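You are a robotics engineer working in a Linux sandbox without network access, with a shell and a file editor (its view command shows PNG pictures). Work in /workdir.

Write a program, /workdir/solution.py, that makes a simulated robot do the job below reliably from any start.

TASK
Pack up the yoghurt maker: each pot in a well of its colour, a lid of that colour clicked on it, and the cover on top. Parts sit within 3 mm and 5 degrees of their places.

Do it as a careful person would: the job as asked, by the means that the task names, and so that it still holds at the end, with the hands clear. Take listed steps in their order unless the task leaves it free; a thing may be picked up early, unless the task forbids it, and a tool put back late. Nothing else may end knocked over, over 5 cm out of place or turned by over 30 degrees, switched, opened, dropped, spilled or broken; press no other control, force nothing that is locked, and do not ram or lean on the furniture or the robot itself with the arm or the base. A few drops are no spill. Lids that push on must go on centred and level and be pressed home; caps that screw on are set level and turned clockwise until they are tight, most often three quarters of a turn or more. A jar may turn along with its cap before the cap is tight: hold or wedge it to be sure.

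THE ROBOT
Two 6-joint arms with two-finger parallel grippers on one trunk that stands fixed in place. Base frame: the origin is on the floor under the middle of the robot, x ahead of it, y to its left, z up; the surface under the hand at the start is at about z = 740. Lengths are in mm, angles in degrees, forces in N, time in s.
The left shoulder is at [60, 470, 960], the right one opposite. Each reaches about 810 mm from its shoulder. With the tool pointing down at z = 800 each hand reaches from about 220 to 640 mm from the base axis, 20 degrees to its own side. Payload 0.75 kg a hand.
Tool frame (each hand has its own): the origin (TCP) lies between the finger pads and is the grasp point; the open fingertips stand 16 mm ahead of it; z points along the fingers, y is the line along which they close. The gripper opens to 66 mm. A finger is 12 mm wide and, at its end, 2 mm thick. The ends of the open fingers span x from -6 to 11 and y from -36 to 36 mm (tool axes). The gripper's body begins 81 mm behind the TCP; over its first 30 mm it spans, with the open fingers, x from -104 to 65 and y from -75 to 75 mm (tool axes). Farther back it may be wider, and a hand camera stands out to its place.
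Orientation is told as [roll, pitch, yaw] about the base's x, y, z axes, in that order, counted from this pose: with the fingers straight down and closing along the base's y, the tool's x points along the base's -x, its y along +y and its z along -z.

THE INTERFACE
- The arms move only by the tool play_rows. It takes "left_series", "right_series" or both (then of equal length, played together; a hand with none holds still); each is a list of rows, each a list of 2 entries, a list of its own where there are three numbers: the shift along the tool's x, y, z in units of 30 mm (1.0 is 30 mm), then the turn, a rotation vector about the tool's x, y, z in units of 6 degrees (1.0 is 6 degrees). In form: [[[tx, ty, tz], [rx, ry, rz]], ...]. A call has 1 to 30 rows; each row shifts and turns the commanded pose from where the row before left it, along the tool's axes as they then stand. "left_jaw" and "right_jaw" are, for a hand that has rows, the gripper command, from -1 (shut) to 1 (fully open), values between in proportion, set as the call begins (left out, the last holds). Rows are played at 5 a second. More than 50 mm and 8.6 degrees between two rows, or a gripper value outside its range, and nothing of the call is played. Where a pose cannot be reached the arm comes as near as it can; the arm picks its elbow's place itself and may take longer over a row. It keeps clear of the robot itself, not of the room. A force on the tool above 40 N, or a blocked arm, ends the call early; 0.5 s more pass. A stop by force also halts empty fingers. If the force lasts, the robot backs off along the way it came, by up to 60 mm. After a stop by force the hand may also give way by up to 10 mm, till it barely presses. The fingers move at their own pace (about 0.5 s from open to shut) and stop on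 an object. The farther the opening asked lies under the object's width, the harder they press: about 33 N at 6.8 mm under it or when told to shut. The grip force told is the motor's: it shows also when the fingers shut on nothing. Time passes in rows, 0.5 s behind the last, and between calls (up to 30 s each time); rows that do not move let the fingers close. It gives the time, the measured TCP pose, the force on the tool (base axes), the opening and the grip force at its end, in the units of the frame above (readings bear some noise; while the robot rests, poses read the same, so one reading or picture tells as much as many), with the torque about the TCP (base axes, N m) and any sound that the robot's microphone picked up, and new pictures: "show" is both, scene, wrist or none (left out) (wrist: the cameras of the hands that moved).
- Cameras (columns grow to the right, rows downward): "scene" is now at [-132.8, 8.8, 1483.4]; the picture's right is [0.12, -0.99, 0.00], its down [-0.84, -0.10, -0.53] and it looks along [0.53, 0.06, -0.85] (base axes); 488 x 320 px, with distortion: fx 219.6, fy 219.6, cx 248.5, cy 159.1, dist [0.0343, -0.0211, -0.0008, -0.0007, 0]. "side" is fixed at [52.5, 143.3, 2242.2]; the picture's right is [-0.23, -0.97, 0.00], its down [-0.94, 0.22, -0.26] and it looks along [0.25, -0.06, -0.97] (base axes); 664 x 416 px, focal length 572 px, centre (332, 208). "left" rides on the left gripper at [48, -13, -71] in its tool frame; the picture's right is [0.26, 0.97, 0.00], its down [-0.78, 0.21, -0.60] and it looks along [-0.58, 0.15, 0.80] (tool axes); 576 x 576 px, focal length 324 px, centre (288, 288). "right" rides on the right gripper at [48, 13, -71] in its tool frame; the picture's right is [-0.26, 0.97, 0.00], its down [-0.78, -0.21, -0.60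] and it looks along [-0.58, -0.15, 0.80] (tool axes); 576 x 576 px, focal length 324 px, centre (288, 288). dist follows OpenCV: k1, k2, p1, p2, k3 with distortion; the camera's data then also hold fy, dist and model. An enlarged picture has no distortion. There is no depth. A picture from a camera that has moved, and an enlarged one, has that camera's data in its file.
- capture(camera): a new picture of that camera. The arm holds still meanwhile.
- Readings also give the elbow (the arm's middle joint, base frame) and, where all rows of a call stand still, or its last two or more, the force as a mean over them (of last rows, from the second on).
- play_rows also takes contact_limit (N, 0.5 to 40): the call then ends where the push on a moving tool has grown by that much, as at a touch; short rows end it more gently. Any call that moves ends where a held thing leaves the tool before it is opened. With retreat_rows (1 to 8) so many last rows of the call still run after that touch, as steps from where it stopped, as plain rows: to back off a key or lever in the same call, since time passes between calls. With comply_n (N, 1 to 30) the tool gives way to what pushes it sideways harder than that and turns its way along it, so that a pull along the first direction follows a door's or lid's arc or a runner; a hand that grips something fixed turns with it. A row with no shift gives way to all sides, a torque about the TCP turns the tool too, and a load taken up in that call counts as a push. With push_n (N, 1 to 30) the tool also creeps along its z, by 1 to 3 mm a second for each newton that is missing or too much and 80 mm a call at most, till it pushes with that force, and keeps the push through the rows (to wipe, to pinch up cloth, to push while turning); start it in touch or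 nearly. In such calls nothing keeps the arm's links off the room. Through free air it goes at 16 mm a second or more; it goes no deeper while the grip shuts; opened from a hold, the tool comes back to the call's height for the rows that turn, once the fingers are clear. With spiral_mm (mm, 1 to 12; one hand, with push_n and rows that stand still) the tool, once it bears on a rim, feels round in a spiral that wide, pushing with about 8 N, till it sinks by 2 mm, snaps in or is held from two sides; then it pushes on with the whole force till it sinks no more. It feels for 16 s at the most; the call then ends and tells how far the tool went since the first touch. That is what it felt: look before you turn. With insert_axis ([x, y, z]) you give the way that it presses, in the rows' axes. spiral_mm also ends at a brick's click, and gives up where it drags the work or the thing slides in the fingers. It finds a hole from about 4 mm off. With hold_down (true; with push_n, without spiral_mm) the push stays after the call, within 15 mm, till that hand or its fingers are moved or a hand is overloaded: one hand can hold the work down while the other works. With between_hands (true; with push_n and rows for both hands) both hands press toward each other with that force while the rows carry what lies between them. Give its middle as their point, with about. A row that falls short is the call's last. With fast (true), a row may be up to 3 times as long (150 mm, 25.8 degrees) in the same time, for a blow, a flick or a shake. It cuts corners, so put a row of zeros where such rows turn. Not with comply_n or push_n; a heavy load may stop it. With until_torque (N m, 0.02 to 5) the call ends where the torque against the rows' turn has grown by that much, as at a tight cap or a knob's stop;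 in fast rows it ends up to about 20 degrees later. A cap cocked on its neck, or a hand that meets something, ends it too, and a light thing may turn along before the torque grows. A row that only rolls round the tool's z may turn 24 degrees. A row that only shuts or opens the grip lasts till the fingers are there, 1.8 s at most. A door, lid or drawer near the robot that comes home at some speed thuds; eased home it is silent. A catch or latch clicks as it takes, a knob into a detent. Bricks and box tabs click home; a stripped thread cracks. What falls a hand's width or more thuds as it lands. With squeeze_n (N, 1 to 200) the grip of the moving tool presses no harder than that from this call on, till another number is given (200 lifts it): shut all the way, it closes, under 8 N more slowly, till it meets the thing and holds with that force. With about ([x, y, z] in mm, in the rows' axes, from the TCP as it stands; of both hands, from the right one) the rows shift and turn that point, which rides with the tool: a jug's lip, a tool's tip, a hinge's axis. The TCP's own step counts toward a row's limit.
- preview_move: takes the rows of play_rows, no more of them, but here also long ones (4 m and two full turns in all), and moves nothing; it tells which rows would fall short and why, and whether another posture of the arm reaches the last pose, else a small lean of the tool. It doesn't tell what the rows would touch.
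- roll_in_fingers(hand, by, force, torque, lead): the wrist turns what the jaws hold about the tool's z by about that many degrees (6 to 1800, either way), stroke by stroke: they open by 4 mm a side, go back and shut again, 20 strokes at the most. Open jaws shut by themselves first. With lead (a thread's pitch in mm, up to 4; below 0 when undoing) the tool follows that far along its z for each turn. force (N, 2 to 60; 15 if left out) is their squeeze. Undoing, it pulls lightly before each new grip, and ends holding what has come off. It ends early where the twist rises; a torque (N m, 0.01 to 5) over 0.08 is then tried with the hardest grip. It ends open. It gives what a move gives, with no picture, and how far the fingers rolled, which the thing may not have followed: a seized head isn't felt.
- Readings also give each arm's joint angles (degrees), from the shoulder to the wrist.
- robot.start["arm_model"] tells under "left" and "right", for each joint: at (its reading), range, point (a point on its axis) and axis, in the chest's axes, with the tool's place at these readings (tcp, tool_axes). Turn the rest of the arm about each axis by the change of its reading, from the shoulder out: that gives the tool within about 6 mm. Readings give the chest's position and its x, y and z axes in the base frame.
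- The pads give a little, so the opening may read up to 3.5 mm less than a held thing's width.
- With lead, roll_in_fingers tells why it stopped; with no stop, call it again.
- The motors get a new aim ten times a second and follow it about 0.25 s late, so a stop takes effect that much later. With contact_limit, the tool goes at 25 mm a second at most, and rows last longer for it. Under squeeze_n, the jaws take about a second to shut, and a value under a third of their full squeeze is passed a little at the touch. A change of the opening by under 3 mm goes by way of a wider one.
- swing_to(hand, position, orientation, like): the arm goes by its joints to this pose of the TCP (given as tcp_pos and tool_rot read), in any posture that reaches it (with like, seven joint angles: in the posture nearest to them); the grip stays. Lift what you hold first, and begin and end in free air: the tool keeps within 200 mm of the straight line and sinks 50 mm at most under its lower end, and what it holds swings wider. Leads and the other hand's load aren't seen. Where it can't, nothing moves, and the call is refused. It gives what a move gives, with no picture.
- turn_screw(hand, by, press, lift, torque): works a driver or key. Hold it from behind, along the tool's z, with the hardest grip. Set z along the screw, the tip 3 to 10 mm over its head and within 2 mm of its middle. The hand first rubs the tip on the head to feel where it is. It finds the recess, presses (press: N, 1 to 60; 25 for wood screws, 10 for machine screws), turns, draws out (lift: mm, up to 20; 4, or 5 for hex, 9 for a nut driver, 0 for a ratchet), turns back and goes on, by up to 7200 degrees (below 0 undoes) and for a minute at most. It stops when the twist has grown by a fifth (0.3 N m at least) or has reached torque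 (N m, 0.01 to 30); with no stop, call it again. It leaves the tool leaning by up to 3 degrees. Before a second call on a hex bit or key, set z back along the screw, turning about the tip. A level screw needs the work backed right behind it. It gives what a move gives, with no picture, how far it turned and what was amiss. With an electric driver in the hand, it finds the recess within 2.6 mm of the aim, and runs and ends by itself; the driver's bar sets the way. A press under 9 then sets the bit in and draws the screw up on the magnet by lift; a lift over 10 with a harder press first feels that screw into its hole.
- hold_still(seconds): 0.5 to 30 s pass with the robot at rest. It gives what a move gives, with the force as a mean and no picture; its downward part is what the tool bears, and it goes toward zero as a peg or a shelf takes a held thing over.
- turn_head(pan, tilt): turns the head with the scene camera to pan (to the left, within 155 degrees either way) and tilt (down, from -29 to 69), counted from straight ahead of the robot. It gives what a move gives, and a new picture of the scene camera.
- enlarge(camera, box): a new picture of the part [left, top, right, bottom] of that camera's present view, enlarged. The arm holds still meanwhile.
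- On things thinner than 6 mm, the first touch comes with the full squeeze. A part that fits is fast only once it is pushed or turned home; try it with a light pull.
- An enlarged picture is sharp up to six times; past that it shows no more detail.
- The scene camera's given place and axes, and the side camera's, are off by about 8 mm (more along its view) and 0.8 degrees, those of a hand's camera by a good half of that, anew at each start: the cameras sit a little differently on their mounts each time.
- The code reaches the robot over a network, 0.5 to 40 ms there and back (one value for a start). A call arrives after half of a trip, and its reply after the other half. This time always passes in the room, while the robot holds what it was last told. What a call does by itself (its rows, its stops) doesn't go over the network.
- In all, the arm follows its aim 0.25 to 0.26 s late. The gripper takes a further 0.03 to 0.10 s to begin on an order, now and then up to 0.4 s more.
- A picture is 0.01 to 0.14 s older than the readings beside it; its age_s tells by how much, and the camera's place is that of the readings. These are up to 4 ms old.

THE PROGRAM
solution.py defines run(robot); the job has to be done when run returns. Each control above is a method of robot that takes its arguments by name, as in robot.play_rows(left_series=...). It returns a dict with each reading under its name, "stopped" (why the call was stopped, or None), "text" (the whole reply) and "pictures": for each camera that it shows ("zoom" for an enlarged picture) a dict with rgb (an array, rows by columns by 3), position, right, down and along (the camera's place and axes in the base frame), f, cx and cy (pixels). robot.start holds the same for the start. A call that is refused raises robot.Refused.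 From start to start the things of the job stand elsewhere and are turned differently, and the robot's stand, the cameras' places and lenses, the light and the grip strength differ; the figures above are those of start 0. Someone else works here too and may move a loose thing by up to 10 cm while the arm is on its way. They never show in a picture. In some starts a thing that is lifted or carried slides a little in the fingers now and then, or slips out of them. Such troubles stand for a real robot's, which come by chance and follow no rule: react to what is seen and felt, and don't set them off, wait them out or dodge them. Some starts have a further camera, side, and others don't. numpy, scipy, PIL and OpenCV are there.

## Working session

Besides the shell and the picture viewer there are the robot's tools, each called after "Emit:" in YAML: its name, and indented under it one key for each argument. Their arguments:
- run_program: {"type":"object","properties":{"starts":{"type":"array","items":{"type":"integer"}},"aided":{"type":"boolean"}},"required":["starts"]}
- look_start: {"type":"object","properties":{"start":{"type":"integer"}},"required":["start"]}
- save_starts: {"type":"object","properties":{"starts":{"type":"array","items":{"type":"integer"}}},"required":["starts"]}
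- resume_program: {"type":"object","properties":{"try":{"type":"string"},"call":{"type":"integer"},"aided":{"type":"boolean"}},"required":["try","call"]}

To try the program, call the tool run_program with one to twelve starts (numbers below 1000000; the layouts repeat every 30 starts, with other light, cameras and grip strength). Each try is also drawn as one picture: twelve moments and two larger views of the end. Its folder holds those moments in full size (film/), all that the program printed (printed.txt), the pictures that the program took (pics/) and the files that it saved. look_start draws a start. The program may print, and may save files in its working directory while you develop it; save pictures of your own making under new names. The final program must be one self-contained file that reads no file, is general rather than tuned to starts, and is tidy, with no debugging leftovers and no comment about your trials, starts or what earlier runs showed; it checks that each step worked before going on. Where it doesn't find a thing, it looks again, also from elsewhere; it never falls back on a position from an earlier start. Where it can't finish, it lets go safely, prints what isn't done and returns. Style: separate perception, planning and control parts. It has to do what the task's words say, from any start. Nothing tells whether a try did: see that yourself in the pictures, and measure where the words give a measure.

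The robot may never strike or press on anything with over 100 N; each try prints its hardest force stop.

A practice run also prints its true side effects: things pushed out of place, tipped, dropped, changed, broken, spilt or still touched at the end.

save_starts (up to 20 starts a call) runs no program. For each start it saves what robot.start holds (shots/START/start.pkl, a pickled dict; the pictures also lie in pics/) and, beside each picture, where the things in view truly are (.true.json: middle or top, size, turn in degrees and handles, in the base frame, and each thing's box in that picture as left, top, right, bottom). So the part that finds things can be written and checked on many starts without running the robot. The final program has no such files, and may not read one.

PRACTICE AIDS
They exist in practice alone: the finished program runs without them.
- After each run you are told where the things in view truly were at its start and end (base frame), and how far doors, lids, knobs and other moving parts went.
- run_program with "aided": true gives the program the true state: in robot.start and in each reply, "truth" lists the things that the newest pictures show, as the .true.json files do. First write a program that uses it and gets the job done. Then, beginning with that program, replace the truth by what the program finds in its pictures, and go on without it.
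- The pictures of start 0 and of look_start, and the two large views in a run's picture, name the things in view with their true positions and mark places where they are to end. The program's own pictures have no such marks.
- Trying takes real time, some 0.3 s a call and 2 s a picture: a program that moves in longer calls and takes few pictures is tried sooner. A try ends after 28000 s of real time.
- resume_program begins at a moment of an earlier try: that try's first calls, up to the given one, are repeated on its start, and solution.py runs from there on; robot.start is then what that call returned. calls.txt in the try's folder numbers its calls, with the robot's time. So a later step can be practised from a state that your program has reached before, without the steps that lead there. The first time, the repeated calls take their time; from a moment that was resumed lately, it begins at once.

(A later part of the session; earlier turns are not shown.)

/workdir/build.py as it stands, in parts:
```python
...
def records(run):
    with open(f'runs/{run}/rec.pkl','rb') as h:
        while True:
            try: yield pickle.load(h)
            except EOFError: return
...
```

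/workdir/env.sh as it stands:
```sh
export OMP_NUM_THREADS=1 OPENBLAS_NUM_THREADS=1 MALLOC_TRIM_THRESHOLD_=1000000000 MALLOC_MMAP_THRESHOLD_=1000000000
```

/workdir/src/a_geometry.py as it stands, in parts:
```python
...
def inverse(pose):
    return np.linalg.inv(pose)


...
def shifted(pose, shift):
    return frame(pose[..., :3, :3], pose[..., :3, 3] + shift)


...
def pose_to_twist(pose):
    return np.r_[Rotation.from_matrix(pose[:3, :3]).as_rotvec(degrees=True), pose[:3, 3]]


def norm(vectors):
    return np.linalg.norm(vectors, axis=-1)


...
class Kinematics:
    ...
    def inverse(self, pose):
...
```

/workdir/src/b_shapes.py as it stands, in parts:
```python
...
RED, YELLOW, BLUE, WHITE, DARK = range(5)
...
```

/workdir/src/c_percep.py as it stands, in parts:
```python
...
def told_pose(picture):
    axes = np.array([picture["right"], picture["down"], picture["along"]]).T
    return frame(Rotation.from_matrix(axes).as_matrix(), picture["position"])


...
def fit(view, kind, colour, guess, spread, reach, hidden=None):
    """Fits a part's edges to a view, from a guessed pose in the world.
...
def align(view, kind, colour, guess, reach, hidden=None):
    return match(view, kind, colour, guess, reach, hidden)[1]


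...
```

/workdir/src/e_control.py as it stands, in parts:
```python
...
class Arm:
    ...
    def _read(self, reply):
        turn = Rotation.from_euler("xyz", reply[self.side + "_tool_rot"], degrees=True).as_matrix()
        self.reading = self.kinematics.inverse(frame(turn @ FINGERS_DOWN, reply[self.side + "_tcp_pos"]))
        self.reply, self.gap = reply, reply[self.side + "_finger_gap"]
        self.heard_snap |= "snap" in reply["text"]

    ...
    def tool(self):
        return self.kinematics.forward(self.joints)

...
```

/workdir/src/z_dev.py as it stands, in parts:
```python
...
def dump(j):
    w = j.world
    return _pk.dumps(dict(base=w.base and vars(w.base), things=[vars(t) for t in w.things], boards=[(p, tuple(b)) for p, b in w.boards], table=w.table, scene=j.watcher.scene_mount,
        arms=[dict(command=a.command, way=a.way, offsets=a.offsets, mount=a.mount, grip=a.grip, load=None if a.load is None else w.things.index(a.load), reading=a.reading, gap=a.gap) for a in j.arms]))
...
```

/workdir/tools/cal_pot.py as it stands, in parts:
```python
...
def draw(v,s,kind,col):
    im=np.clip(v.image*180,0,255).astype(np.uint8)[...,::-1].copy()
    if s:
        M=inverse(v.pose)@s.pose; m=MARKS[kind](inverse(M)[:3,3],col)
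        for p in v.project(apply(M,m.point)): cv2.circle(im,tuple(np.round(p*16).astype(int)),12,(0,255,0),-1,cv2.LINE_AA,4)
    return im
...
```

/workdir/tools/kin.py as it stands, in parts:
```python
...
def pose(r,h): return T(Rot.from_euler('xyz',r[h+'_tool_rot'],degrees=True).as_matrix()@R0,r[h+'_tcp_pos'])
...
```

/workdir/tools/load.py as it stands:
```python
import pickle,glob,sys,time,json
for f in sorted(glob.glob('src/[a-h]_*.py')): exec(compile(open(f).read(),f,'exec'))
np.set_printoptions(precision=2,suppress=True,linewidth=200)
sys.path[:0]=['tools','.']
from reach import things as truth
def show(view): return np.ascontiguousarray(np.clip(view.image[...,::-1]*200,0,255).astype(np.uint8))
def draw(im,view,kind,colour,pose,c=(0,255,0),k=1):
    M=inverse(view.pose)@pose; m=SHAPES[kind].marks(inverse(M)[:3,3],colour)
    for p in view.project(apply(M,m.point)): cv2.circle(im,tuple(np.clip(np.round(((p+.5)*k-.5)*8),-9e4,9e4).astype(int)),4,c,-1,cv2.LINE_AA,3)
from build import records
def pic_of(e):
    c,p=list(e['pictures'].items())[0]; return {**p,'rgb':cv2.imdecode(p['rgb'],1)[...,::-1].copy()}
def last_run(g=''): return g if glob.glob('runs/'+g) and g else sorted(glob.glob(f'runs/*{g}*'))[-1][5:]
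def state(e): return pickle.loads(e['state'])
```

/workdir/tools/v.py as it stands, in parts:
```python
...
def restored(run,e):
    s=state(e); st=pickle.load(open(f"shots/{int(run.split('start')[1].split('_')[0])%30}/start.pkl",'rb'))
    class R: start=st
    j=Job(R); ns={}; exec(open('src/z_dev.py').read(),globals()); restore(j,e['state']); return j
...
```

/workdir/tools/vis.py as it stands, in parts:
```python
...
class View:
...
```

View /workdir/views/a.png

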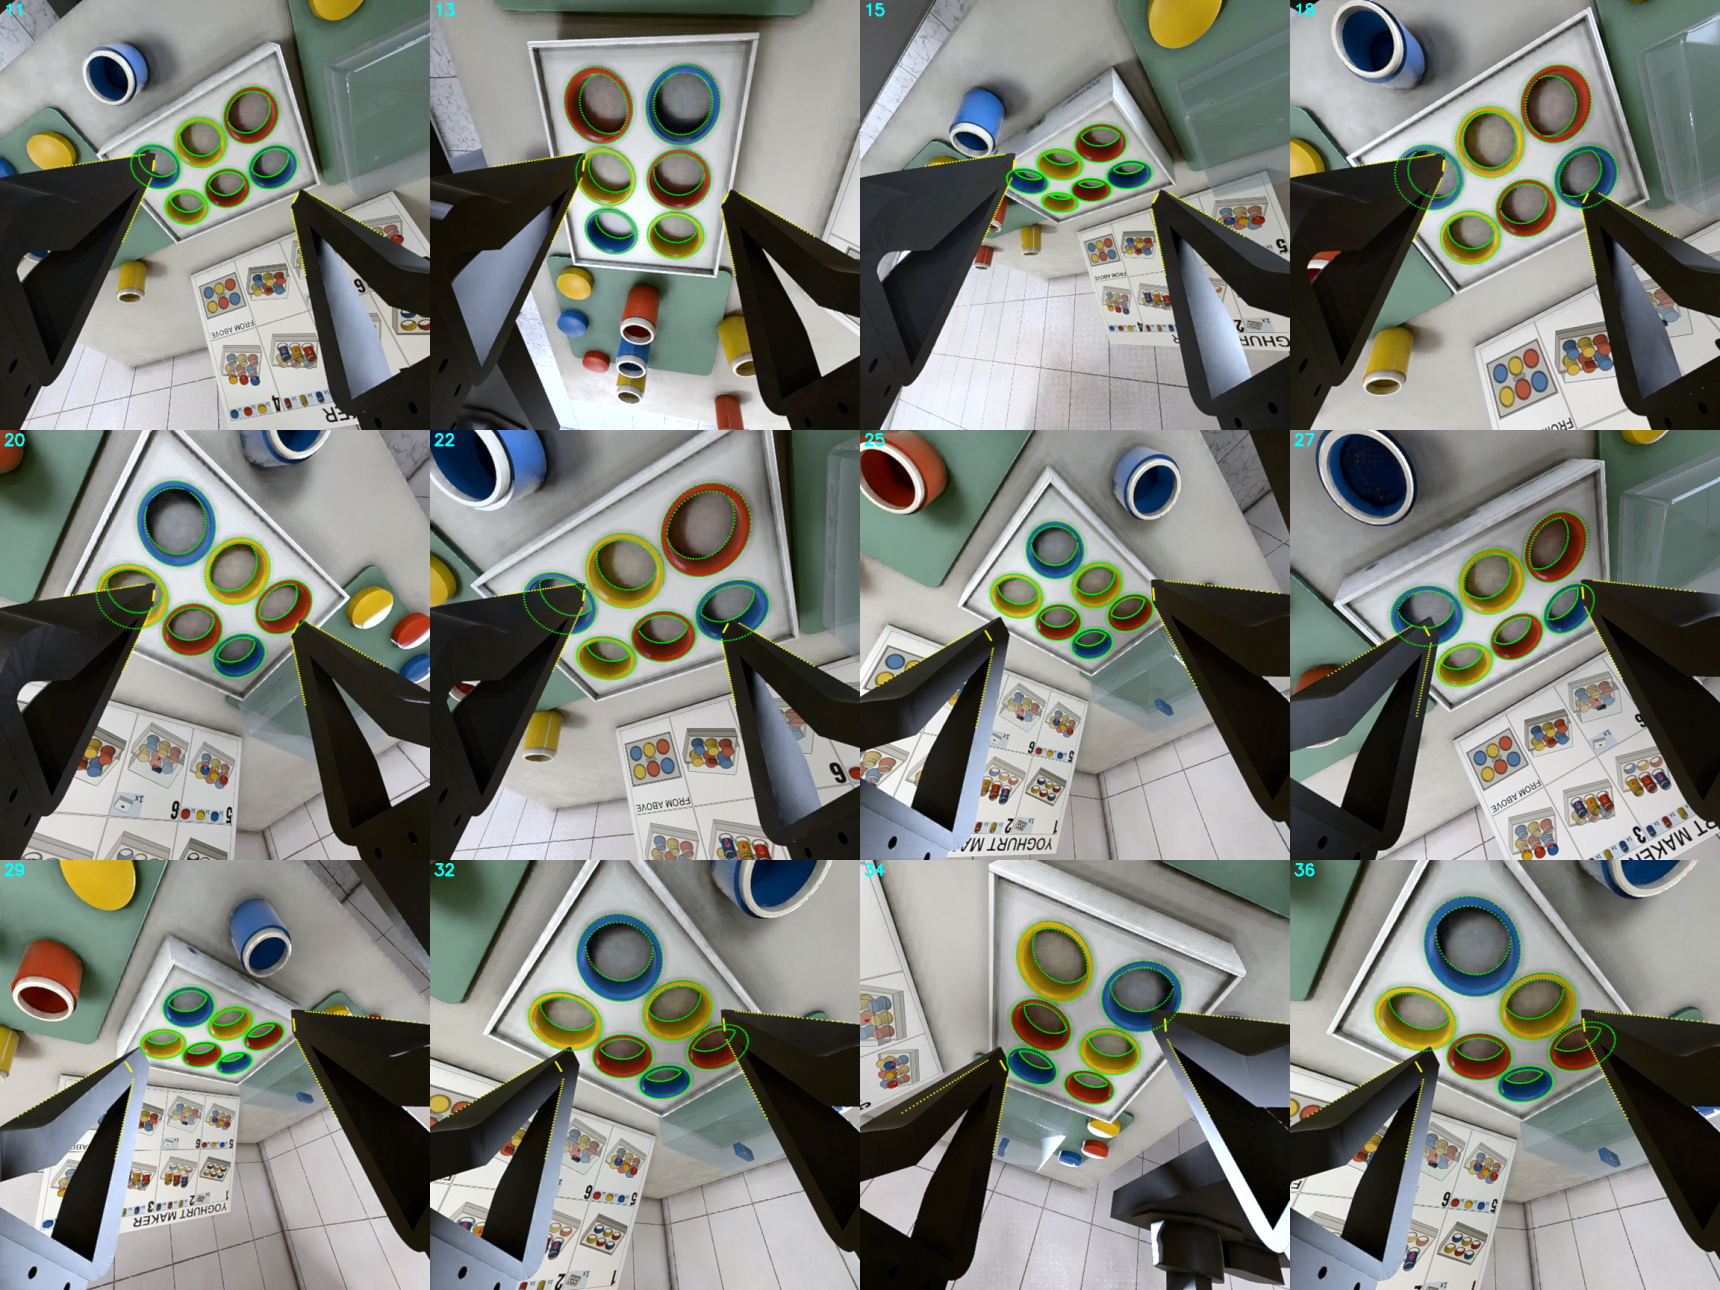

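```bash
cd /workdir && . ./env.sh && nproc && free -g | head -2 && cat > tools/fing.py <<'E'
"""fing.py: finger fits over all recorded calibrations"""
exec(open('tools/v.py').read().split("if __name__")[0])
import os
from multiprocessing import Pool
def gather(run):
    f=f'/tmp/cal_{run}.pkl'
    if os.path.exists(f): return pickle.load(open(f,'rb'))
    R={}
    for e in records(run):
        if e['n']>60 or ('state' in e and state(e)['things']): break
        R[e['n']]=e
    pickle.dump(R,open(f,'wb')); return R
def runs():
    out=[]
    for r in sorted(glob.glob('runs/0[1-9]*/rec.pkl')):
        r=r.split('/')[1]
        if int(r[:3])>=18:
            e=next(records(r))
            if e['n']==1: out.append(r)
    return out
def one(run):
    R=gather(run); j=restored(run,R[1]); res={}
    for n,e in R.items():
        if e['call']=='play_rows' and e['pictures']:
            side=list(e['pictures'])[0]; arm=j.arms[side=='right']; arm._read(e); p=pic_of(e)
            view=View(p,told_pose(p))
            s=fit(view,"fingers",DARK,align(view,"fingers",DARK,arm.tool,12),[0.5]*3+[6]*3,5)
            t0=time.time(); b=sight_fingers(view,arm.tool); t0=time.time()-t0
            tw=lambda s:pose_to_twist(inverse(view.pose)@arm.tool@inverse(s.pose)@view.pose)
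            res.setdefault(side,[]).append((s.support,s.shown,tw(s),b.support,b.shown,tw(b),t0))
    return run,res
if 'sight_fingers' not in globals():
  def sight_fingers(view,tool):
    guesses=[shifted(tool,d*view.pose[:3,2]) for d in range(-18,19,6)]
    return max((fit(view,"fingers",DARK,align(view,"fingers",DARK,g,14),[0.5]*3+[6]*3,3) for g in guesses),key=lambda s:s.merit)
if __name__=='__main__':
    with Pool(int(os.cpu_count())) as p:
        for run,res in p.imap(one,sys.argv[1:] or runs()):
            for side,v in res.items():
                o=max(v,key=lambda x:x[0]*x[1]**.3); b=max(v,key=lambda x:x[3]*x[4]**.3)
                print(run,side[0],'old',np.array([x[0] for x in v]),'new',np.array([x[3] for x in v]),b[5],'scatter',np.ptp([x[5][3:] for x in v],axis=0).max().round(1),'d %.1f'%norm(o[2][3:]-b[5][3:]),'%.1fs'%b[6])
E
time python tools/fing.py
```

```text
1
               total        used        free      shared  buff/cache   available
Mem:               3           0           3           0           0           3
018_start2 l old [0.97 0.99 0.94 0.96 0.94 0.95] new [0.98 0.99 0.94 0.97 0.94 0.96] [ 0.05 -0.38  0.31 -1.7   1.47 -0.38] scatter 1.3 d 0.1 0.2s
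018_start2 r old [0.99 0.78 0.69 1.   0.91 1.  ] new [0.99 0.79 0.76 1.   0.98 1.  ] [0.19 0.24 0.47 4.5  5.35 4.47] scatter 15.0 d 0.0 0.3s
018_start3 l old [0.77 1.   0.99 0.99 0.99 0.94] new [0.95 1.   0.99 0.99 0.99 0.96] [ 0.3  -0.04  0.28  1.97 -2.28  4.39] scatter 1.6 d 0.1 0.3s
018_start3 r old [0.98 0.93 0.83 0.98 0.87 0.99] new [0.98 0.95 0.84 0.99 0.98 1.  ] [ 0.24  0.28 -0.25 -1.71  0.77  4.37] scatter 9.7 d 0.3 0.3s
018_start4 l old [0.99 0.9  0.99 1.   0.99 0.99] new [0.99 0.9  0.99 1.   0.99 0.99] [-0.21  0.11  0.03  1.12 -0.31 -8.63] scatter 1.1 d 0.0 0.3s
018_start4 r old [0.67 0.99 0.98 0.99 0.97 1.  ] new [1.   0.99 0.98 1.   0.98 1.  ] [ 0.05 -0.38  0.12 -4.22  2.97  9.87] scatter 1.9 d 0.2 0.2s
018_start5 l old [0.99 0.99 1.   0.99 0.99 0.99] new [0.99 0.99 1.   0.99 0.99 0.99] [-0.23 -0.06  0.28  0.69 -0.69  2.95] scatter 1.0 d 0.0 0.3s
018_start5 r old [0.83 0.98 0.81 0.9  0.86 0.84] new [0.86 0.98 0.81 0.98 0.97 0.92] [  0.07   0.16   0.51  -5.05   7.2  -11.22] scatter 12.2 d 0.0 0.3s
018_start6 l old [0.66 0.99 0.99 1.   0.99 0.97] new [0.95 0.99 0.99 1.   0.99 0.98] [ 0.54 -0.02 -0.08  2.16 -1.6   6.94] scatter 0.9 d 0.0 0.3s
018_start6 r old [0.94 0.97 0.79 0.95 0.92 0.97] new [0.94 0.97 0.79 0.95 0.92 0.97] [-0.45  0.25  0.03 -1.46 -1.77  1.88] scatter 2.2 d 0.0 0.3s
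019_start0 l old [0.96 0.97 0.98 0.99 1.   0.98] new [0.96 0.98 0.98 1.   1.   0.98] [ 0.21 -0.21  0.58  0.32  0.76  2.24] scatter 0.9 d 0.1 0.3s
019_start0 r old [0.99 0.97 1.   0.94 1.   0.97] new [0.99 0.97 1.   0.97 1.   0.97] [ 0.26  0.49 -0.5  -2.49  4.22  6.55] scatter 0.9 d 0.1 0.3s
020_start0 l old [0.95 0.98 0.96 0.99 0.99 0.98] new [0.95 0.98 0.97 0.99 1.   0.98] [ 0.17 -0.2   0.53  0.43  0.47  2.15] scatter 0.8 d 0.8 0.3s
020_start0 r old [1.   0.97 0.99 0.97 1.   0.97] new [1.   0.98 0.99 0.99 1.   0.98] [ 0.21  0.42 -0.5  -2.44  3.84  6.73] scatter 1.3 d 0.1 0.3s
021_start1 l old [0.99 0.98 0.97 0.99 0.94] new [0.99 0.98 0.98 0.99 0.95] [ 0.15 -0.13  0.11  1.46  4.36  0.21] scatter 1.5 d 0.0 0.3s
021_start1 r old [0.99 0.79 0.68 0.93 0.83 0.94] new [0.99 0.79 0.75 0.93 0.83 0.94] [ 0.28  0.55 -0.3  -0.7  -3.73  9.66] scatter 13.6 d 0.2 0.3s
021_start3 l old [0.77 1.   1.   0.99 0.99 0.96] new [0.94 1.   1.   0.99 0.99 0.96] [ 0.29  0.    0.25  1.63 -2.58  4.44] scatter 1.7 d 0.1 0.3s
021_start3 r old [0.99 0.95 0.82 0.99 0.66 0.98] new [0.99 0.95 0.82 0.99 0.95 0.98] [ 0.2   0.28 -0.26 -1.78  0.78  4.62] scatter 10.2 d 0.1 0.3s
021_start4 l old [0.99 0.88 0.98 1.   0.99 0.97] new [0.99 0.88 0.98 1.   0.99 0.97] [-0.2   0.08  0.09  1.05 -0.4  -9.18] scatter 1.4 d 0.0 0.3s
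021_start4 r old [0.64 0.99 0.99 0.99 0.99 0.99] new [0.99 0.99 0.99 0.99 0.99 1.  ] [ 0.03 -0.29  0.16 -4.21  2.79 10.19] scatter 2.0 d 0.3 0.3s
021_start5 l old [0.99 0.99 0.99 1.   0.98 0.97] new [0.99 1.   1.   1.   0.99 0.97] [-0.23 -0.07  0.32  0.24 -0.83  3.04] scatter 1.3 d 0.4 0.3s
021_start5 r old [0.83 0.97 0.82 0.79 0.94 0.85] new [0.87 0.97 0.82 0.93 1.   0.92] [  0.11   0.09   0.43  -3.37   7.8  -10.42] scatter 12.3 d 1.7 0.3s
022_start1 l old [0.99 0.99 0.97 0.99 0.96] new [0.99 0.99 0.97 0.99 0.96] [ 0.17 -0.13  0.17  1.51  4.74 -0.02] scatter 1.3 d 0.0 0.3s
022_start1 r old [0.96 0.79 0.7  0.87 0.83 0.89] new [0.98 0.79 0.7  0.88 0.83 0.9 ] [ 0.22  0.52 -0.26 -0.71 -3.47  9.78] scatter 3.2 d 0.1 0.3s
022_start11 l old [0.97 0.97 1.   0.83 1.   0.98] new [0.97 0.98 1.   0.84 1.   0.99] [ 0.07 -0.24  0.03  2.25 -3.66 -2.66] scatter 1.1 d 0.1 0.3s
022_start11 r old [0.89 0.85 0.7  0.81 0.82 0.83] new [0.89 0.86 0.77 0.81 0.97 0.83] [ 0.08  0.71 -1.49 -3.09 -2.5   8.86] scatter 12.6 d 8.4 0.3s
022_start3 l old [0.76 1.   1.   0.99 0.99 0.96] new [0.91 1.   1.   1.   0.99 0.97] [ 0.29 -0.01  0.22  1.61 -2.44  4.49] scatter 1.7 d 0.1 0.3s
022_start3 r old [0.98 0.94 0.84 0.99 0.65 0.99] new [0.98 0.95 0.84 0.99 0.97 0.99] [ 0.23  0.29 -0.24 -1.82  0.89  4.39] scatter 10.3 d 0.1 0.3s
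022_start7 l old [0.98 0.98 1.   0.99 1.   0.97] new [0.98 0.99 1.   0.99 1.   0.97] [ 0.09 -0.61 -0.01 -3.56  0.88 -6.4 ] scatter 1.1 d 0.1 0.3s
022_start7 r old [1.   0.98 0.99 0.99 1.   1.  ] new [1.   0.98 0.99 1.   1.   1.  ] [-0.02  0.06 -0.26 -0.25  0.9   3.81] scatter 2.0 d 0.0 0.2s
022_start8 l old [0.99 1.   0.99 0.95 1.   0.94] new [0.99 1.   0.99 0.95 1.   0.94] [-0.25 -0.37  0.49  1.1  -5.02  1.73] scatter 0.8 d 0.1 0.3s
022_start8 r old [0.94 0.85 0.8  0.92 0.87 0.91] new [0.95 0.85 0.8  0.92 0.97 0.91] [ 0.34  0.1  -0.13 -3.21  0.71 -4.47] scatter 7.8 d 0.0 0.3s
022_start9 l old [0.8  0.93 0.95 0.79 0.97 0.99] new [0.81 0.93 0.95 0.79 0.98 0.99] [ 0.3  -0.31  0.46 -4.18  2.3   4.98] scatter 1.6 d 0.1 0.3s
022_start9 r old [0.8  0.95 0.8  0.79 0.97 0.78] new [0.91 0.95 0.88 0.93 0.97 0.92] [ 0.32  0.21 -0.3   2.05  7.24 -9.91] scatter 14.1 d 0.0 0.3s
023_start11 l old [0.97 0.97 1.   0.83 1.   0.99] new [0.97 0.97 1.   0.83 1.   0.99] [ 0.05 -0.25  0.06  2.24 -3.63 -3.05] scatter 1.3 d 0.1 0.3s
023_start11 r old [0.88 0.86 0.7  0.83 0.87 0.83] new [0.88 0.86 0.78 0.83 0.95 0.83] [ 0.12  0.94 -1.38 -3.51 -2.5   8.92] scatter 12.6 d 8.7 0.3s
024_start11 l old [0.96 0.98 1.   0.83 0.99 0.99] new [0.96 0.98 1.   0.83 1.   0.99] [ 0.02 -0.26  0.08  2.29 -3.69 -2.95] scatter 1.4 d 1.0 0.4s
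024_start11 r old [0.9  0.87 0.69 0.81 0.88 0.84] new [0.9  0.87 0.78 0.81 0.96 0.84] [ 0.06  0.82 -1.38 -3.49 -2.72  8.72] scatter 13.0 d 8.7 0.3s
025_start12 l old [1.   0.96 0.98 0.99 0.99 1.  ] new [1.   0.96 0.98 0.99 0.99 1.  ] [ 0.35 -0.24 -0.16 -5.02  6.14 -4.7 ] scatter 1.3 d 0.0 0.3s
025_start12 r old [1.   0.99 1.   1.   0.99 0.99] new [1.   0.99 1.   1.   1.   0.99] [ 0.1   0.21 -0.05 -5.87 -3.88  0.34] scatter 1.1 d 0.1 0.3s
025_start13 l old [0.96 1.   0.99 0.99 0.95 0.99] new [0.97 1.   0.99 0.99 0.95 0.99] [-0.13 -0.5   0.39 -4.08  0.32  0.3 ] scatter 1.0 d 0.3 0.3s
025_start13 r old [1.   0.94 0.7  0.97 1.   0.98] new [1.   0.94 1.   0.97 1.   0.98] [ 0.56  0.2   0.23 -1.96 -1.15 -9.42] scatter 1.0 d 0.0 0.3s
025_start14 l old [0.9  0.88 0.89 0.9  0.88 0.9 ] new [0.93 0.91 0.9  0.91 0.88 0.92] [ 0.24 -0.23  0.39 -5.34  9.93  6.97] scatter 1.0 d 0.1 0.3s
025_start14 r old [0.94 0.95 0.69 0.98 0.94 0.95] new [0.94 0.95 0.76 0.98 0.94 0.96] [ 0.06  0.38 -0.14 -2.37 -1.73  3.45] scatter 13.3 d 0.0 0.3s
025_start15 l old [0.96 0.99 0.97 0.93 0.99 0.9 ] new [0.96 0.99 0.98 0.93 0.99 0.9 ] [ 0.31 -0.11  0.16  3.29 -0.64 -7.52] scatter 0.8 d 0.2 0.4s
025_start15 r old [1.   0.99 0.99 0.99 1.   0.99] new [1.   1.   1.   0.99 1.   0.99] [ 0.15  0.   -0.17 -3.98  5.3   2.97] scatter 1.2 d 0.0 0.3s
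025_start16 l old [0.98 1.   0.96 0.99 1.   0.99] new [0.98 1.   0.96 1.   1.   0.99] [-0.05 -0.44  0.23 -0.7   0.08 -3.88] scatter 1.2 d 0.0 0.3s
025_start16 r old [1.   0.97 0.99 0.99 1.   1.  ] new [1.   0.97 0.99 1.   1.   1.  ] [-0.06  0.2   0.31 -3.8   1.01  2.41] scatter 1.6 d 0.1 0.3s
025_start17 l old [0.99 0.98 0.96 1.   0.99 1.  ] new [0.99 0.99 0.98 1.   0.99 1.  ] [-0.07 -0.32  0.41 -0.43 -4.58 -0.28] scatter 1.0 d 1.1 0.3s
025_start17 r old [1.   0.95 0.77 0.99 0.99 1.  ] new [1.   0.95 0.77 0.99 0.99 1.  ] [-0.33  0.21 -0.01 -0.32  0.35 -7.05] scatter 13.3 d 0.0 0.3s
025_start18 l old [0.43 0.84 0.93 0.51 0.96 0.95] new [0.88 0.93 0.99 0.8  0.97 0.99] [ 0.08  0.37  0.34 -0.74  4.54 10.88] scatter 1.7 d 1.1 0.3s
025_start18 r old [0.69 0.85 0.69 0.69 0.88 0.7 ] new [0.77 0.85 0.78 0.78 0.88 0.77] [ 0.04  0.51 -1.   -4.44  0.22  3.13] scatter 12.7 d 0.0 0.3s
025_start19 l old [0.97 1.   0.98 0.97 0.99 0.94] new [0.97 1.   0.98 0.97 0.99 0.94] [ 0.16 -0.41  0.12  0.8  -1.23  3.92] scatter 1.6 d 0.2 0.3s
025_start19 r old [0.91 1.   0.68 0.98 0.96 0.99] new [0.91 1.   0.69 0.98 0.98 0.99] [ 0.08  0.21  0.02  0.06 -6.39 -1.55] scatter 1.0 d 0.1 0.3s
025_start20 l old [0.93 0.93 0.98 0.97 0.93] new [0.94 0.94 0.98 0.98 0.93] [ 0.13 -0.19  0.05  0.65 -5.89  5.39] scatter 1.1 d 0.8 0.3s
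025_start20 r old [0.97 0.89 0.83 1.   0.83 1.  ] new [0.99 0.89 0.83 1.   0.96 1.  ] [ 0.07  0.38 -0.1   2.94  1.9  -1.17] scatter 7.9 d 0.1 0.4s
025_start21 l old [0.95 1.   0.99 0.97 1.   0.92] new [0.95 1.   0.99 0.97 1.   0.92] [ 0.52 -0.28  0.65 -0.98 -1.92 -3.96] scatter 1.0 d 0.0 0.3s
025_start21 r old [0.69 0.9  0.7  0.79 0.95 0.77] new [0.81 0.9  0.82 0.79 0.95 0.77] [ 0.12  0.1  -0.02 -3.31 -1.07 -3.19] scatter 14.4 d 0.0 0.3s
025_start22 l old [1.   1.   1.   0.97 0.99 0.97] new [1.   1.   1.   0.97 0.99 0.98] [ 0.25 -0.08  0.33  3.22  5.1  -0.56] scatter 1.2 d 0.0 0.4s
025_start22 r old [0.97 0.96 0.79 1.   0.9  0.99] new [0.98 0.97 0.79 1.   0.97 0.99] [-0.35  0.36  0.18 -2.19  1.51 -2.48] scatter 7.8 d 0.0 0.3s
025_start23 l old [0.76 0.99 0.76 0.87 0.93] new [0.77 0.99 0.77 0.9  0.93] [ 0.02 -0.52  0.26 -4.52 -0.09 -5.67] scatter 1.3 d 0.1 0.3s
025_start23 r old [0.69 0.73 0.68 0.7  0.87 0.69] new [0.77 0.73 0.76 0.77 0.98 0.83] [-0.24  0.61 -0.88 -5.61 -0.93  9.59] scatter 13.4 d 9.3 0.3s
031_start21 l old [0.97 1.   0.98 0.97 1.   0.94] new [0.97 1.   0.98 0.98 1.   0.94] [ 0.52 -0.21  0.62 -1.39 -1.99 -4.32] scatter 1.1 d 0.0 0.3s
031_start21 r old [0.69 0.91 0.7  0.77 0.96 0.76] new [0.81 0.91 0.75 0.77 0.96 0.77] [ 0.15  0.19 -0.03 -3.57 -1.33 -3.27] scatter 14.4 d 0.0 0.3s
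031_start24 l old [0.99 0.99 1.   0.97 1.   0.95] new [0.99 0.99 1.   0.97 1.   0.95] [ 0.14 -0.37 -0.22  0.64 -2.09 -3.27] scatter 1.2 d 0.1 0.3s
031_start24 r old [0.85 0.86 0.7  0.68 0.96 0.7 ] new [0.85 0.86 0.75 0.77 0.97 0.82] [ 0.08  0.29  0.13 -1.72 -1.73 -1.5 ] scatter 13.4 d 0.1 0.3s
031_start25 l old [0.99 0.92 0.99 0.94 1.   0.94] new [0.99 0.92 0.99 0.97 1.   0.98] [ 0.   -0.72  0.45 -1.04  3.95 -3.98] scatter 1.1 d 0.0 0.2s
031_start25 r old [0.99 0.99 0.68 0.99 0.96 0.99] new [0.99 0.99 0.86 0.99 0.96 0.99] [ 0.16 -0.26 -0.16 -5.18  5.36  5.14] scatter 11.4 d 0.0 0.3s
031_start26 l old [0.84 0.6  0.93 0.55 0.83 0.91] new [0.84 0.89 0.93 0.77 0.85 0.91] [ 0.22  0.01  0.22 -0.31  5.7   9.05] scatter 1.0 d 0.2 0.3s
031_start26 r old [0.85 0.83 0.7  0.9  0.8  0.91] new [0.85 0.83 0.77 0.9  0.84 0.91] [ 0.43  0.07 -0.07 -0.44  4.38  5.48] scatter 12.9 d 0.0 0.3s
031_start27 l old [1.   0.88 0.98 0.99 0.95] new [1.   0.88 0.98 0.99 0.97] [ 0.12 -0.53  0.11 -3.47  0.91  0.08] scatter 1.6 d 0.1 0.3s
031_start27 r old [0.98 1.   0.88 0.97 0.95 0.97] new [0.98 1.   0.88 0.98 0.96 0.97] [ 0.23  0.26 -0.46 -3.34 -0.2   0.78] scatter 1.6 d 0.1 0.3s
031_start28 l old [0.97 1.   0.95 0.92 0.99 0.95] new [0.97 1.   0.95 0.92 0.99 0.95] [ -0.06  -0.54   0.21  -4.49   0.16 -12.52] scatter 1.3 d 0.0 0.3s
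031_start28 r old [0.83 0.94 0.77 0.8  0.87 0.8 ] new [0.85 0.94 0.77 0.84 0.87 0.83] [ 0.19  0.4  -0.12 -1.85  1.31 -9.05] scatter 13.2 d 0.0 0.3s
031_start29 l old [0.99 0.99 0.99 0.97 0.97 0.94] new [0.99 0.99 0.99 0.97 0.97 0.94] [-0.17 -0.45 -0.21  0.87 -1.38 -5.67] scatter 1.3 d 0.1 0.3s
031_start29 r old [1.   0.94 1.   0.99 1.   1.  ] new [1.   0.94 1.   1.   1.   1.  ] [ 0.01 -0.05 -0.26 -1.59 -3.82  4.95] scatter 1.6 d 0.0 0.4s
031_start32 l old [0.99 1.   0.99 0.95 1.   0.97] new [0.99 1.   1.   0.95 1.   0.97] [ 0.33 -0.2   0.11  0.77  0.51 -5.81] scatter 0.7 d 0.4 0.3s
031_start32 r old [0.85 0.97 0.69 0.89 0.91 0.88] new [0.85 0.98 0.78 0.89 0.91 0.89] [-0.13  0.4  -0.16  1.27  2.62 -2.63] scatter 14.0 d 0.1 0.3s
031_start36 l old [0.95 0.98 1.   0.96 0.99 0.99] new [0.95 0.98 1.   0.96 0.99 0.99] [ 0.27 -0.19 -0.04  3.01  0.19  7.54] scatter 1.1 d 0.1 0.3s
031_start36 r old [0.88 0.93 0.69 0.9  0.93 0.89] new [0.88 0.93 0.8  0.9  0.98 0.89] [-0.18  0.5  -0.84 -3.47  0.48  6.94] scatter 13.3 d 8.7 0.3s
031_start44 l old [0.67 0.96 0.99 0.99 0.96 0.97] new [1.   0.97 0.99 0.99 0.95 0.98] [ 0.15 -0.31  0.43 -4.86 -2.04  8.75] scatter 2.1 d 0.6 0.3s
031_start44 r old [0.91 0.86 0.7  0.99 0.97 0.96] new [0.91 0.86 0.87 1.   0.97 0.96] [-0.29  0.   -0.28  2.4   2.34  4.06] scatter 12.5 d 0.0 0.4s
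031_start46 l old [0.99 0.99 0.96 0.99 0.99 0.99] new [0.99 0.99 0.96 0.99 0.99 0.99] [-0.   -0.55  0.28  1.22 -3.61 -4.03] scatter 1.5 d 0.1 0.3s
031_start46 r old [0.9  0.89 0.96 1.   0.98 1.  ] new [1.   0.89 0.96 1.   0.98 1.  ] [ 0.14  0.26 -0.01  0.51 -1.72 10.51] scatter 0.9 d 0.2 0.3s
031_start70 l old [0.97 1.   0.99 1.   0.97] new [0.99 1.   0.99 1.   0.97] [ 0.23 -0.41 -0.01 -1.57  3.94  2.62] scatter 1.3 d 0.1 0.3s
031_start70 r old [1.   0.89 1.   1.   1.   1.  ] new [1.   0.89 1.   1.   1.   1.  ] [ 0.32  0.21  0.04  3.97  3.27 -0.38] scatter 1.4 d 0.1 0.3s
real	2m1.302s
user	3m44.782s
sys	0m1.162s
```

```bash
cd /workdir && . ./env.sh && cat > tools/fing2.py <<'E'
"""fing2.py: finger fits on composites"""
exec(open('tools/fing.py').read().split("def one")[0])
def sight_fingers(view,tool):
    guesses=[shifted(tool,d*view.pose[:3,2]) for d in range(-18,19,6)]
    return sorted((fit(view,"fingers",DARK,align(view,"fingers",DARK,g,14),[0.5]*3+[6]*3,3) for g in guesses),key=lambda s:-s.merit)
ims=[]
for run in sys.argv[1:] or runs():
    if run[:3] in ('020','021','023','024'): continue
    R=gather(run); j=restored(run,R[1]); res={}
    for n,e in R.items():
        if e['call']=='play_rows' and e['pictures']:
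            side=list(e['pictures'])[0]; arm=j.arms[side=='right']; arm._read(e); p=pic_of(e)
            res.setdefault(side,[]).append((p,arm.tool,View(p,told_pose(p)).image))
    for side,v in res.items():
        p,tool,_=v[-1]; out=[]
        for k in (0,1):
            comp=np.sort([x[2] for x in v],axis=0)[k]
            view=View({**p,'rgb':comp*200},told_pose(p)); view.image=comp; view.maps[DARK]=np.clip((0.45-cv2.GaussianBlur(comp,(0,0),.7).max(2))/.3,0,1)
            S=sight_fingers(view,tool); tw=lambda s:pose_to_twist(inverse(view.pose)@tool@inverse(s.pose)@view.pose)
            rival=max([s.merit for s in S if norm(tw(s)[3:]-tw(S[0])[3:])>3]+[0])
            out+=['| %.2f %.2f rival %.2f'%(S[0].shown,S[0].support,rival),tw(S[0])]
            if k==0: im=show(view); draw(im,view,'fingers',DARK,S[0].pose,(0,255,255)); cv2.putText(im,run+side[0],(5,150),0,.6,(255,255,0),2); ims.append(im[130:400,90:520])
        print(run,side[0],*out)
ims=ims[-20:]; ims+=[ims[0]*0]*(-len(ims)%4)
cv2.imwrite('views/a.png',np.vstack([np.hstack(ims[i:i+4]) for i in range(0,len(ims),4)]))
E
time python tools/fing2.py
```

```text
018_start2 l | 0.83 0.94 rival 0.67 [ 0.16 -0.54  0.31 -0.81  2.12 -0.13] | 0.98 0.93 rival 0.42 [ 0.05 -0.45  0.29 -0.97  1.96 -0.09]
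018_start2 r | 0.97 0.97 rival 0.87 [0.08 0.33 0.48 4.04 4.93 4.31] | 1.00 0.99 rival 0.89 [0.16 0.26 0.41 4.11 5.12 4.19]
018_start3 l | 0.79 0.90 rival 0.71 [ 0.37  0.18  0.36  1.61 -2.53  4.65] | 0.98 0.95 rival 0.49 [ 0.36  0.05  0.29  1.79 -2.51  4.55]
018_start3 r | 0.93 0.96 rival 0.51 [ 0.25  0.24 -0.25 -1.61  0.77  4.4 ] | 0.94 0.99 rival 0.44 [ 0.27  0.19 -0.26 -1.53  0.78  4.43]
018_start4 l | 0.72 0.92 rival 0.70 [-0.18 -0.06 -0.01  1.14 -0.18 -8.98] | 1.00 0.99 rival 0.71 [-0.25 -0.02 -0.05  1.04 -0.26 -9.06]
018_start4 r | 0.83 0.90 rival 0.65 [ 0.03 -0.31  0.14 -4.18  3.04  9.79] | 0.95 0.99 rival 0.65 [ 0.06 -0.31  0.15 -4.19  3.01  9.92]
018_start5 l | 0.84 0.92 rival 0.81 [-0.13 -0.08  0.31  0.65 -0.89  2.81] | 0.99 0.99 rival 0.68 [-0.16 -0.08  0.32  0.67 -0.98  2.93]
018_start5 r | 0.97 0.94 rival 0.87 [  0.05   0.19   0.51  -3.95   6.8  -11.07] | 1.00 1.00 rival 0.90 [  0.07   0.09   0.48  -3.75   6.74 -10.89]
018_start6 l | 0.83 0.86 rival 0.68 [ 0.53 -0.08 -0.1   2.45 -1.28  7.12] | 0.98 1.00 rival 0.69 [ 0.49 -0.06 -0.1   2.43 -1.38  7.21]
018_start6 r | 0.99 0.99 rival 0.74 [-0.42  0.33  0.04 -1.6  -1.67  1.82] | 1.00 1.00 rival 0.70 [-0.41  0.2   0.01 -1.38 -1.71  1.93]
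019_start0 l | 0.83 0.90 rival 0.74 [ 0.4  -0.25  0.6   0.45  1.25  2.8 ] | 0.99 1.00 rival 0.88 [ 0.44 -0.26  0.63  0.44  1.27  2.95]
019_start0 r | 0.93 0.91 rival 0.74 [ 0.14  0.63 -0.42 -2.51  4.18  6.32] | 0.95 0.99 rival 0.80 [ 0.2   0.65 -0.43 -2.54  4.25  6.35]
022_start1 l | 0.81 0.93 rival 0.79 [ 0.22 -0.16  0.17  2.44  4.21 -0.17] | 0.97 0.97 rival 0.65 [ 0.16 -0.27  0.11  2.59  4.03 -0.02]
022_start1 r | 0.92 0.98 rival 0.60 [ 0.21  0.45 -0.31 -0.43 -3.66  9.98] | 0.98 1.00 rival 0.69 [ 0.09  0.47 -0.33 -0.49 -3.85 10.04]
022_start11 l | 0.78 0.97 rival 0.66 [ 0.28 -0.27 -0.1   1.7  -2.78 -2.6 ] | 0.98 0.97 rival 0.73 [ 0.07 -0.25 -0.02  1.68 -3.09 -2.55]
022_start11 r | 0.99 0.96 rival 0.84 [ 0.27  0.26 -0.46 -0.66 -1.24  1.02] | 1.00 1.00 rival 0.90 [ 0.27  0.32 -0.4  -0.76 -1.24  0.97]
022_start3 l | 0.81 0.88 rival 0.71 [ 0.32  0.14  0.35  1.49 -2.56  4.5 ] | 0.97 0.95 rival 0.45 [ 0.29  0.02  0.3   1.65 -2.59  4.44]
022_start3 r | 0.91 0.97 rival 0.81 [ 0.2   0.24 -0.31 -1.73  0.96  4.24] | 0.97 0.99 rival 0.45 [ 0.19  0.23 -0.31 -1.72  0.93  4.25]
022_start7 l | 0.84 0.90 rival 0.83 [ 0.06 -0.69 -0.02 -3.38  0.76 -7.15] | 1.00 0.99 rival 0.89 [ 0.08 -0.67 -0.03 -3.45  0.68 -6.91]
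022_start7 r | 0.99 0.99 rival 0.50 [-0.01  0.12 -0.26 -0.34  1.21  3.57] | 0.99 0.99 rival 0.70 [ 0.    0.12 -0.21 -0.3   1.15  3.71]
022_start8 l | 0.68 0.86 rival 0.65 [-0.11 -0.24  0.54  1.19 -4.59  1.96] | 0.99 0.98 rival 0.85 [-0.24 -0.33  0.53  1.29 -4.79  1.91]
022_start8 r | 0.99 0.97 rival 0.72 [ 0.29  0.07 -0.11 -2.9   0.8  -4.47] | 1.00 1.00 rival 0.71 [ 0.33 -0.02 -0.1  -2.73  0.84 -4.43]
022_start9 l | 0.83 0.90 rival 0.60 [ 0.14 -0.38  0.33 -4.09  2.02  5.02] | 1.00 0.97 rival 0.72 [ 0.18 -0.34  0.35 -4.15  2.03  5.09]
022_start9 r | 1.00 0.98 rival 0.89 [ 0.17  0.29 -0.24  3.43  6.76 -9.98] | 1.00 1.00 rival 0.90 [ 0.29  0.24 -0.27  3.55  6.97 -9.91]
025_start12 l | 0.83 0.95 rival 0.83 [ 0.25 -0.31 -0.26 -4.91  5.94 -4.66] | 0.99 0.99 rival 0.89 [ 0.32 -0.3  -0.22 -4.93  6.07 -4.68]
025_start12 r | 0.98 0.99 rival 0.75 [-0.02  0.2  -0.08 -5.93 -3.97  0.32] | 0.99 1.00 rival 0.72 [ 0.01  0.19 -0.09 -5.93 -3.96  0.39]
025_start13 l | 0.81 0.92 rival 0.79 [ 0.   -0.57  0.37 -4.83  0.97 -0.41] | 0.98 0.99 rival 0.88 [-0.16 -0.63  0.29 -4.78  0.59 -0.13]
025_start13 r | 0.86 0.87 rival 0.62 [ 0.45 -0.06  0.2  -1.9  -1.32 -9.41] | 1.00 0.99 rival 0.62 [ 0.53  0.13  0.23 -2.22 -1.14 -9.55]
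025_start14 l | 0.79 0.84 rival 0.65 [ 0.31 -0.12  0.37 -5.75 10.03  6.92] | 0.96 0.88 rival 0.84 [ 0.28 -0.17  0.36 -5.65 10.01  6.84]
025_start14 r | 0.91 0.98 rival 0.49 [ 0.09  0.36 -0.19 -2.58 -1.53  3.8 ] | 0.99 1.00 rival 0.74 [ 0.09  0.4  -0.18 -2.65 -1.54  3.78]
025_start15 l | 0.75 0.87 rival 0.70 [ 0.46 -0.1   0.28  3.12 -0.74 -7.65] | 0.94 0.91 rival 0.79 [ 0.34 -0.03  0.22  2.96 -0.9  -7.68]
025_start15 r | 0.97 0.99 rival 0.88 [ 0.09  0.04 -0.18 -4.07  5.3   2.47] | 0.99 1.00 rival 0.89 [ 0.1   0.05 -0.17 -4.08  5.3   2.5 ]
025_start16 l | 0.95 0.92 rival 0.68 [ 0.08 -0.33  0.27 -1.13 -0.24 -4.53] | 1.00 1.00 rival 0.63 [-0.02 -0.23  0.33 -1.32 -0.45 -4.34]
025_start16 r | 0.98 0.99 rival 0.72 [-0.13  0.16  0.3  -3.79  0.61  2.66] | 0.98 1.00 rival 0.73 [-0.11  0.17  0.31 -3.79  0.61  2.72]
025_start17 l | 0.76 0.95 rival 0.65 [ 0.14 -0.13  0.29 -0.78 -4.07 -0.65] | 0.95 0.99 rival 0.66 [-0.01 -0.36  0.34 -0.36 -4.44 -0.48]
025_start17 r | 0.97 0.95 rival 0.70 [-0.27  0.22 -0.02 -0.31  0.6  -6.82] | 1.00 1.00 rival 0.62 [-0.31  0.18 -0.03 -0.23  0.51 -6.74]
025_start18 l | 0.91 0.86 rival 0.54 [-0.02  0.48  0.38 -1.45  4.12 10.61] | 0.97 0.99 rival 0.55 [ 0.05  0.46  0.34 -1.44  4.25 10.56]
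025_start18 r | 0.99 0.97 rival 0.88 [ 0.02  0.22 -0.01 -2.27  2.76 -3.88] | 1.00 1.00 rival 0.84 [ 0.02  0.12 -0.04 -2.11  2.81 -3.95]
025_start19 l | 0.78 0.96 rival 0.56 [ 0.08 -0.35  0.12  0.99 -0.98  3.05] | 0.91 0.93 rival 0.70 [ 0.13 -0.38  0.12  1.06 -0.95  3.09]
025_start19 r | 0.99 0.91 rival 0.64 [ 0.08  0.14 -0.    0.98 -6.24 -0.99] | 1.00 0.99 rival 0.64 [ 0.07  0.22  0.05  0.89 -6.24 -1.06]
025_start20 l | 0.95 0.83 rival 0.48 [ 0.27 -0.09  0.13  0.62 -6.24  5.26] | 0.99 0.93 rival 0.44 [ 0.2  -0.16  0.13  0.72 -6.35  5.27]
025_start20 r | 0.97 0.93 rival 0.84 [ 0.05  0.38 -0.14  2.94  1.55 -1.34] | 1.00 1.00 rival 0.90 [ 0.08  0.4  -0.15  2.92  1.62 -1.42]
025_start21 l | 0.80 0.92 rival 0.77 [ 0.47 -0.08  0.79 -1.15 -1.31 -3.67] | 0.99 0.91 rival 0.88 [ 0.42 -0.24  0.71 -0.92 -1.38 -3.67]
025_start21 r | 0.96 0.96 rival 0.68 [ 0.09  0.22  0.08 -2.51 -0.35 -2.89] | 1.00 1.00 rival 0.70 [ 0.07  0.17  0.07 -2.42 -0.37 -2.88]
025_start22 l | 0.89 0.95 rival 0.79 [ 0.23 -0.23  0.3   3.34  5.22 -0.22] | 0.98 0.98 rival 0.88 [ 0.25 -0.17  0.3   3.25  5.26 -0.29]
025_start22 r | 0.92 0.94 rival 0.71 [-0.37  0.41  0.19 -2.32  1.68 -2.63] | 1.00 1.00 rival 0.71 [-0.31  0.41  0.2  -2.3   1.73 -2.54]
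025_start23 l | 0.87 0.83 rival 0.60 [-0.12 -0.48  0.14 -4.3  -0.39 -6.08] | 1.00 0.97 rival 0.65 [-0.05 -0.68  0.14 -3.91 -0.27 -6.07]
025_start23 r | 0.95 0.94 rival 0.67 [-0.08  0.23  0.33 -2.94  0.05  0.27] | 0.99 1.00 rival 0.89 [ 0.02  0.25  0.29 -2.96  0.19  0.33]
031_start21 l | 0.78 0.89 rival 0.77 [ 0.41 -0.12  0.75 -0.81 -1.36 -3.65] | 0.98 0.91 rival 0.88 [ 0.43 -0.29  0.68 -0.55 -1.33 -3.68]
031_start21 r | 0.96 0.97 rival 0.84 [ 0.09  0.22  0.05 -2.57 -0.55 -2.4 ] | 1.00 1.00 rival 0.70 [ 0.09  0.15  0.05 -2.43 -0.57 -2.35]
031_start24 l | 0.76 0.97 rival 0.69 [ 0.06 -0.36 -0.16  0.99 -2.42 -2.83] | 0.96 0.95 rival 0.72 [ 0.13 -0.43 -0.18  1.12 -2.31 -2.86]
031_start24 r | 0.98 0.97 rival 0.70 [ 0.16  0.29  0.11 -1.7  -2.73 -2.21] | 1.00 1.00 rival 0.79 [ 0.12  0.35  0.15 -1.78 -2.79 -2.2 ]
031_start25 l | 0.81 0.87 rival 0.75 [ 0.23 -0.61  0.39 -1.27  3.68 -4.62] | 0.88 0.98 rival 0.88 [ 0.12 -0.56  0.47 -1.33  3.49 -4.6 ]
031_start25 r | 0.86 0.94 rival 0.61 [ 0.08 -0.32 -0.13 -5.17  4.92  5.6 ] | 0.97 1.00 rival 0.60 [ 0.15 -0.23 -0.14 -5.39  5.08  5.45]
031_start26 l | 0.79 0.82 rival 0.58 [ 0.62 -0.19  0.34  0.28  6.7   8.69] | 0.97 0.93 rival 0.60 [ 0.3   0.01  0.31 -0.11  6.21  8.6 ]
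031_start26 r | 0.94 0.94 rival 0.63 [ 0.37  0.22 -0.07 -0.75  4.4   5.24] | 0.99 1.00 rival 0.70 [ 0.4   0.16 -0.06 -0.63  4.39  5.34]
031_start27 l | 0.78 0.91 rival 0.80 [ 0.39 -0.47  0.17 -4.07  1.05 -0.03] | 0.99 0.96 rival 0.66 [ 0.2  -0.56  0.09 -3.96  0.81 -0.1 ]
031_start27 r | 0.90 0.88 rival 0.63 [ 0.35  0.19 -0.5  -1.97 -0.18  0.96] | 0.99 0.99 rival 0.88 [ 0.25  0.3  -0.53 -2.16 -0.29  0.91]
031_start28 l | 0.85 0.86 rival 0.66 [ -0.05  -0.69   0.18  -4.01  -0.39 -13.74] | 1.00 0.91 rival 0.81 [ -0.08  -0.64   0.17  -4.07  -0.48 -13.48]
031_start28 r | 0.96 0.89 rival 0.74 [ 0.34  0.33 -0.15 -0.59  1.27 -8.87] | 0.99 0.97 rival 0.80 [ 0.26  0.29 -0.15 -0.54  1.12 -8.84]
031_start29 l | 0.75 0.89 rival 0.77 [-0.03 -0.62 -0.2   1.05 -1.06 -6.44] | 0.95 0.96 rival 0.69 [-0.18 -0.56 -0.18  0.92 -1.36 -6.33]
031_start29 r | 0.96 0.94 rival 0.55 [-0.08  0.   -0.23 -1.87 -4.07  5.09] | 0.98 1.00 rival 0.46 [-0.06  0.01 -0.23 -1.88 -4.06  5.11]
031_start32 l | 0.83 0.94 rival 0.68 [ 0.4  -0.17  0.07  0.98  0.72 -6.05] | 1.00 0.98 rival 0.58 [ 0.28 -0.16  0.04  0.95  0.48 -5.97]
031_start32 r | 0.95 0.97 rival 0.84 [-0.1   0.43 -0.2   0.29  2.63 -2.97] | 1.00 1.00 rival 0.90 [-0.05  0.42 -0.2   0.33  2.67 -2.9 ]
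031_start36 l | 0.89 0.92 rival 0.67 [ 0.26 -0.14 -0.07  3.07  0.36  7.23] | 0.97 0.98 rival 0.67 [ 0.22 -0.16 -0.02  3.11  0.32  7.27]
031_start36 r | 1.00 0.99 rival 0.70 [-0.19  0.13  0.15 -0.01  3.48 -0.13] | 1.00 1.00 rival 0.70 [-0.13  0.07  0.11  0.1   3.54 -0.04]
031_start44 l | 0.88 0.92 rival 0.64 [-0.   -0.36  0.33 -4.56 -2.03  8.86] | 0.97 0.97 rival 0.74 [ 0.02 -0.29  0.29 -4.68 -2.06  8.95]
031_start44 r | 0.95 0.97 rival 0.67 [-0.28  0.07 -0.22  2.23  2.45  3.92] | 1.00 1.00 rival 0.70 [-0.22  0.04 -0.28  2.25  2.58  3.86]
031_start46 l | 0.80 0.89 rival 0.67 [-0.   -0.42  0.35  1.06 -3.66 -3.82] | 1.00 0.99 rival 0.87 [ 0.03 -0.58  0.32  1.31 -3.56 -3.98]
031_start46 r | 0.97 0.98 rival 0.46 [ 0.18  0.23 -0.1   0.71 -1.47 10.67] | 0.97 1.00 rival 0.45 [ 0.16  0.25 -0.08  0.68 -1.51 10.68]
031_start70 l | 0.90 0.96 rival 0.72 [ 0.28 -0.38  0.02 -1.63  3.43  2.13] | 0.99 0.97 rival 0.66 [ 0.22 -0.36  0.03 -1.67  3.31  2.19]
031_start70 r | 1.00 0.99 rival 0.89 [ 0.34  0.21  0.04  3.87  3.38 -0.3 ] | 1.00 1.00 rival 0.90 [ 0.32  0.25  0.04  3.81  3.37 -0.29]
real	2m3.768s
user	2m0.945s
sys	0m0.659s
```

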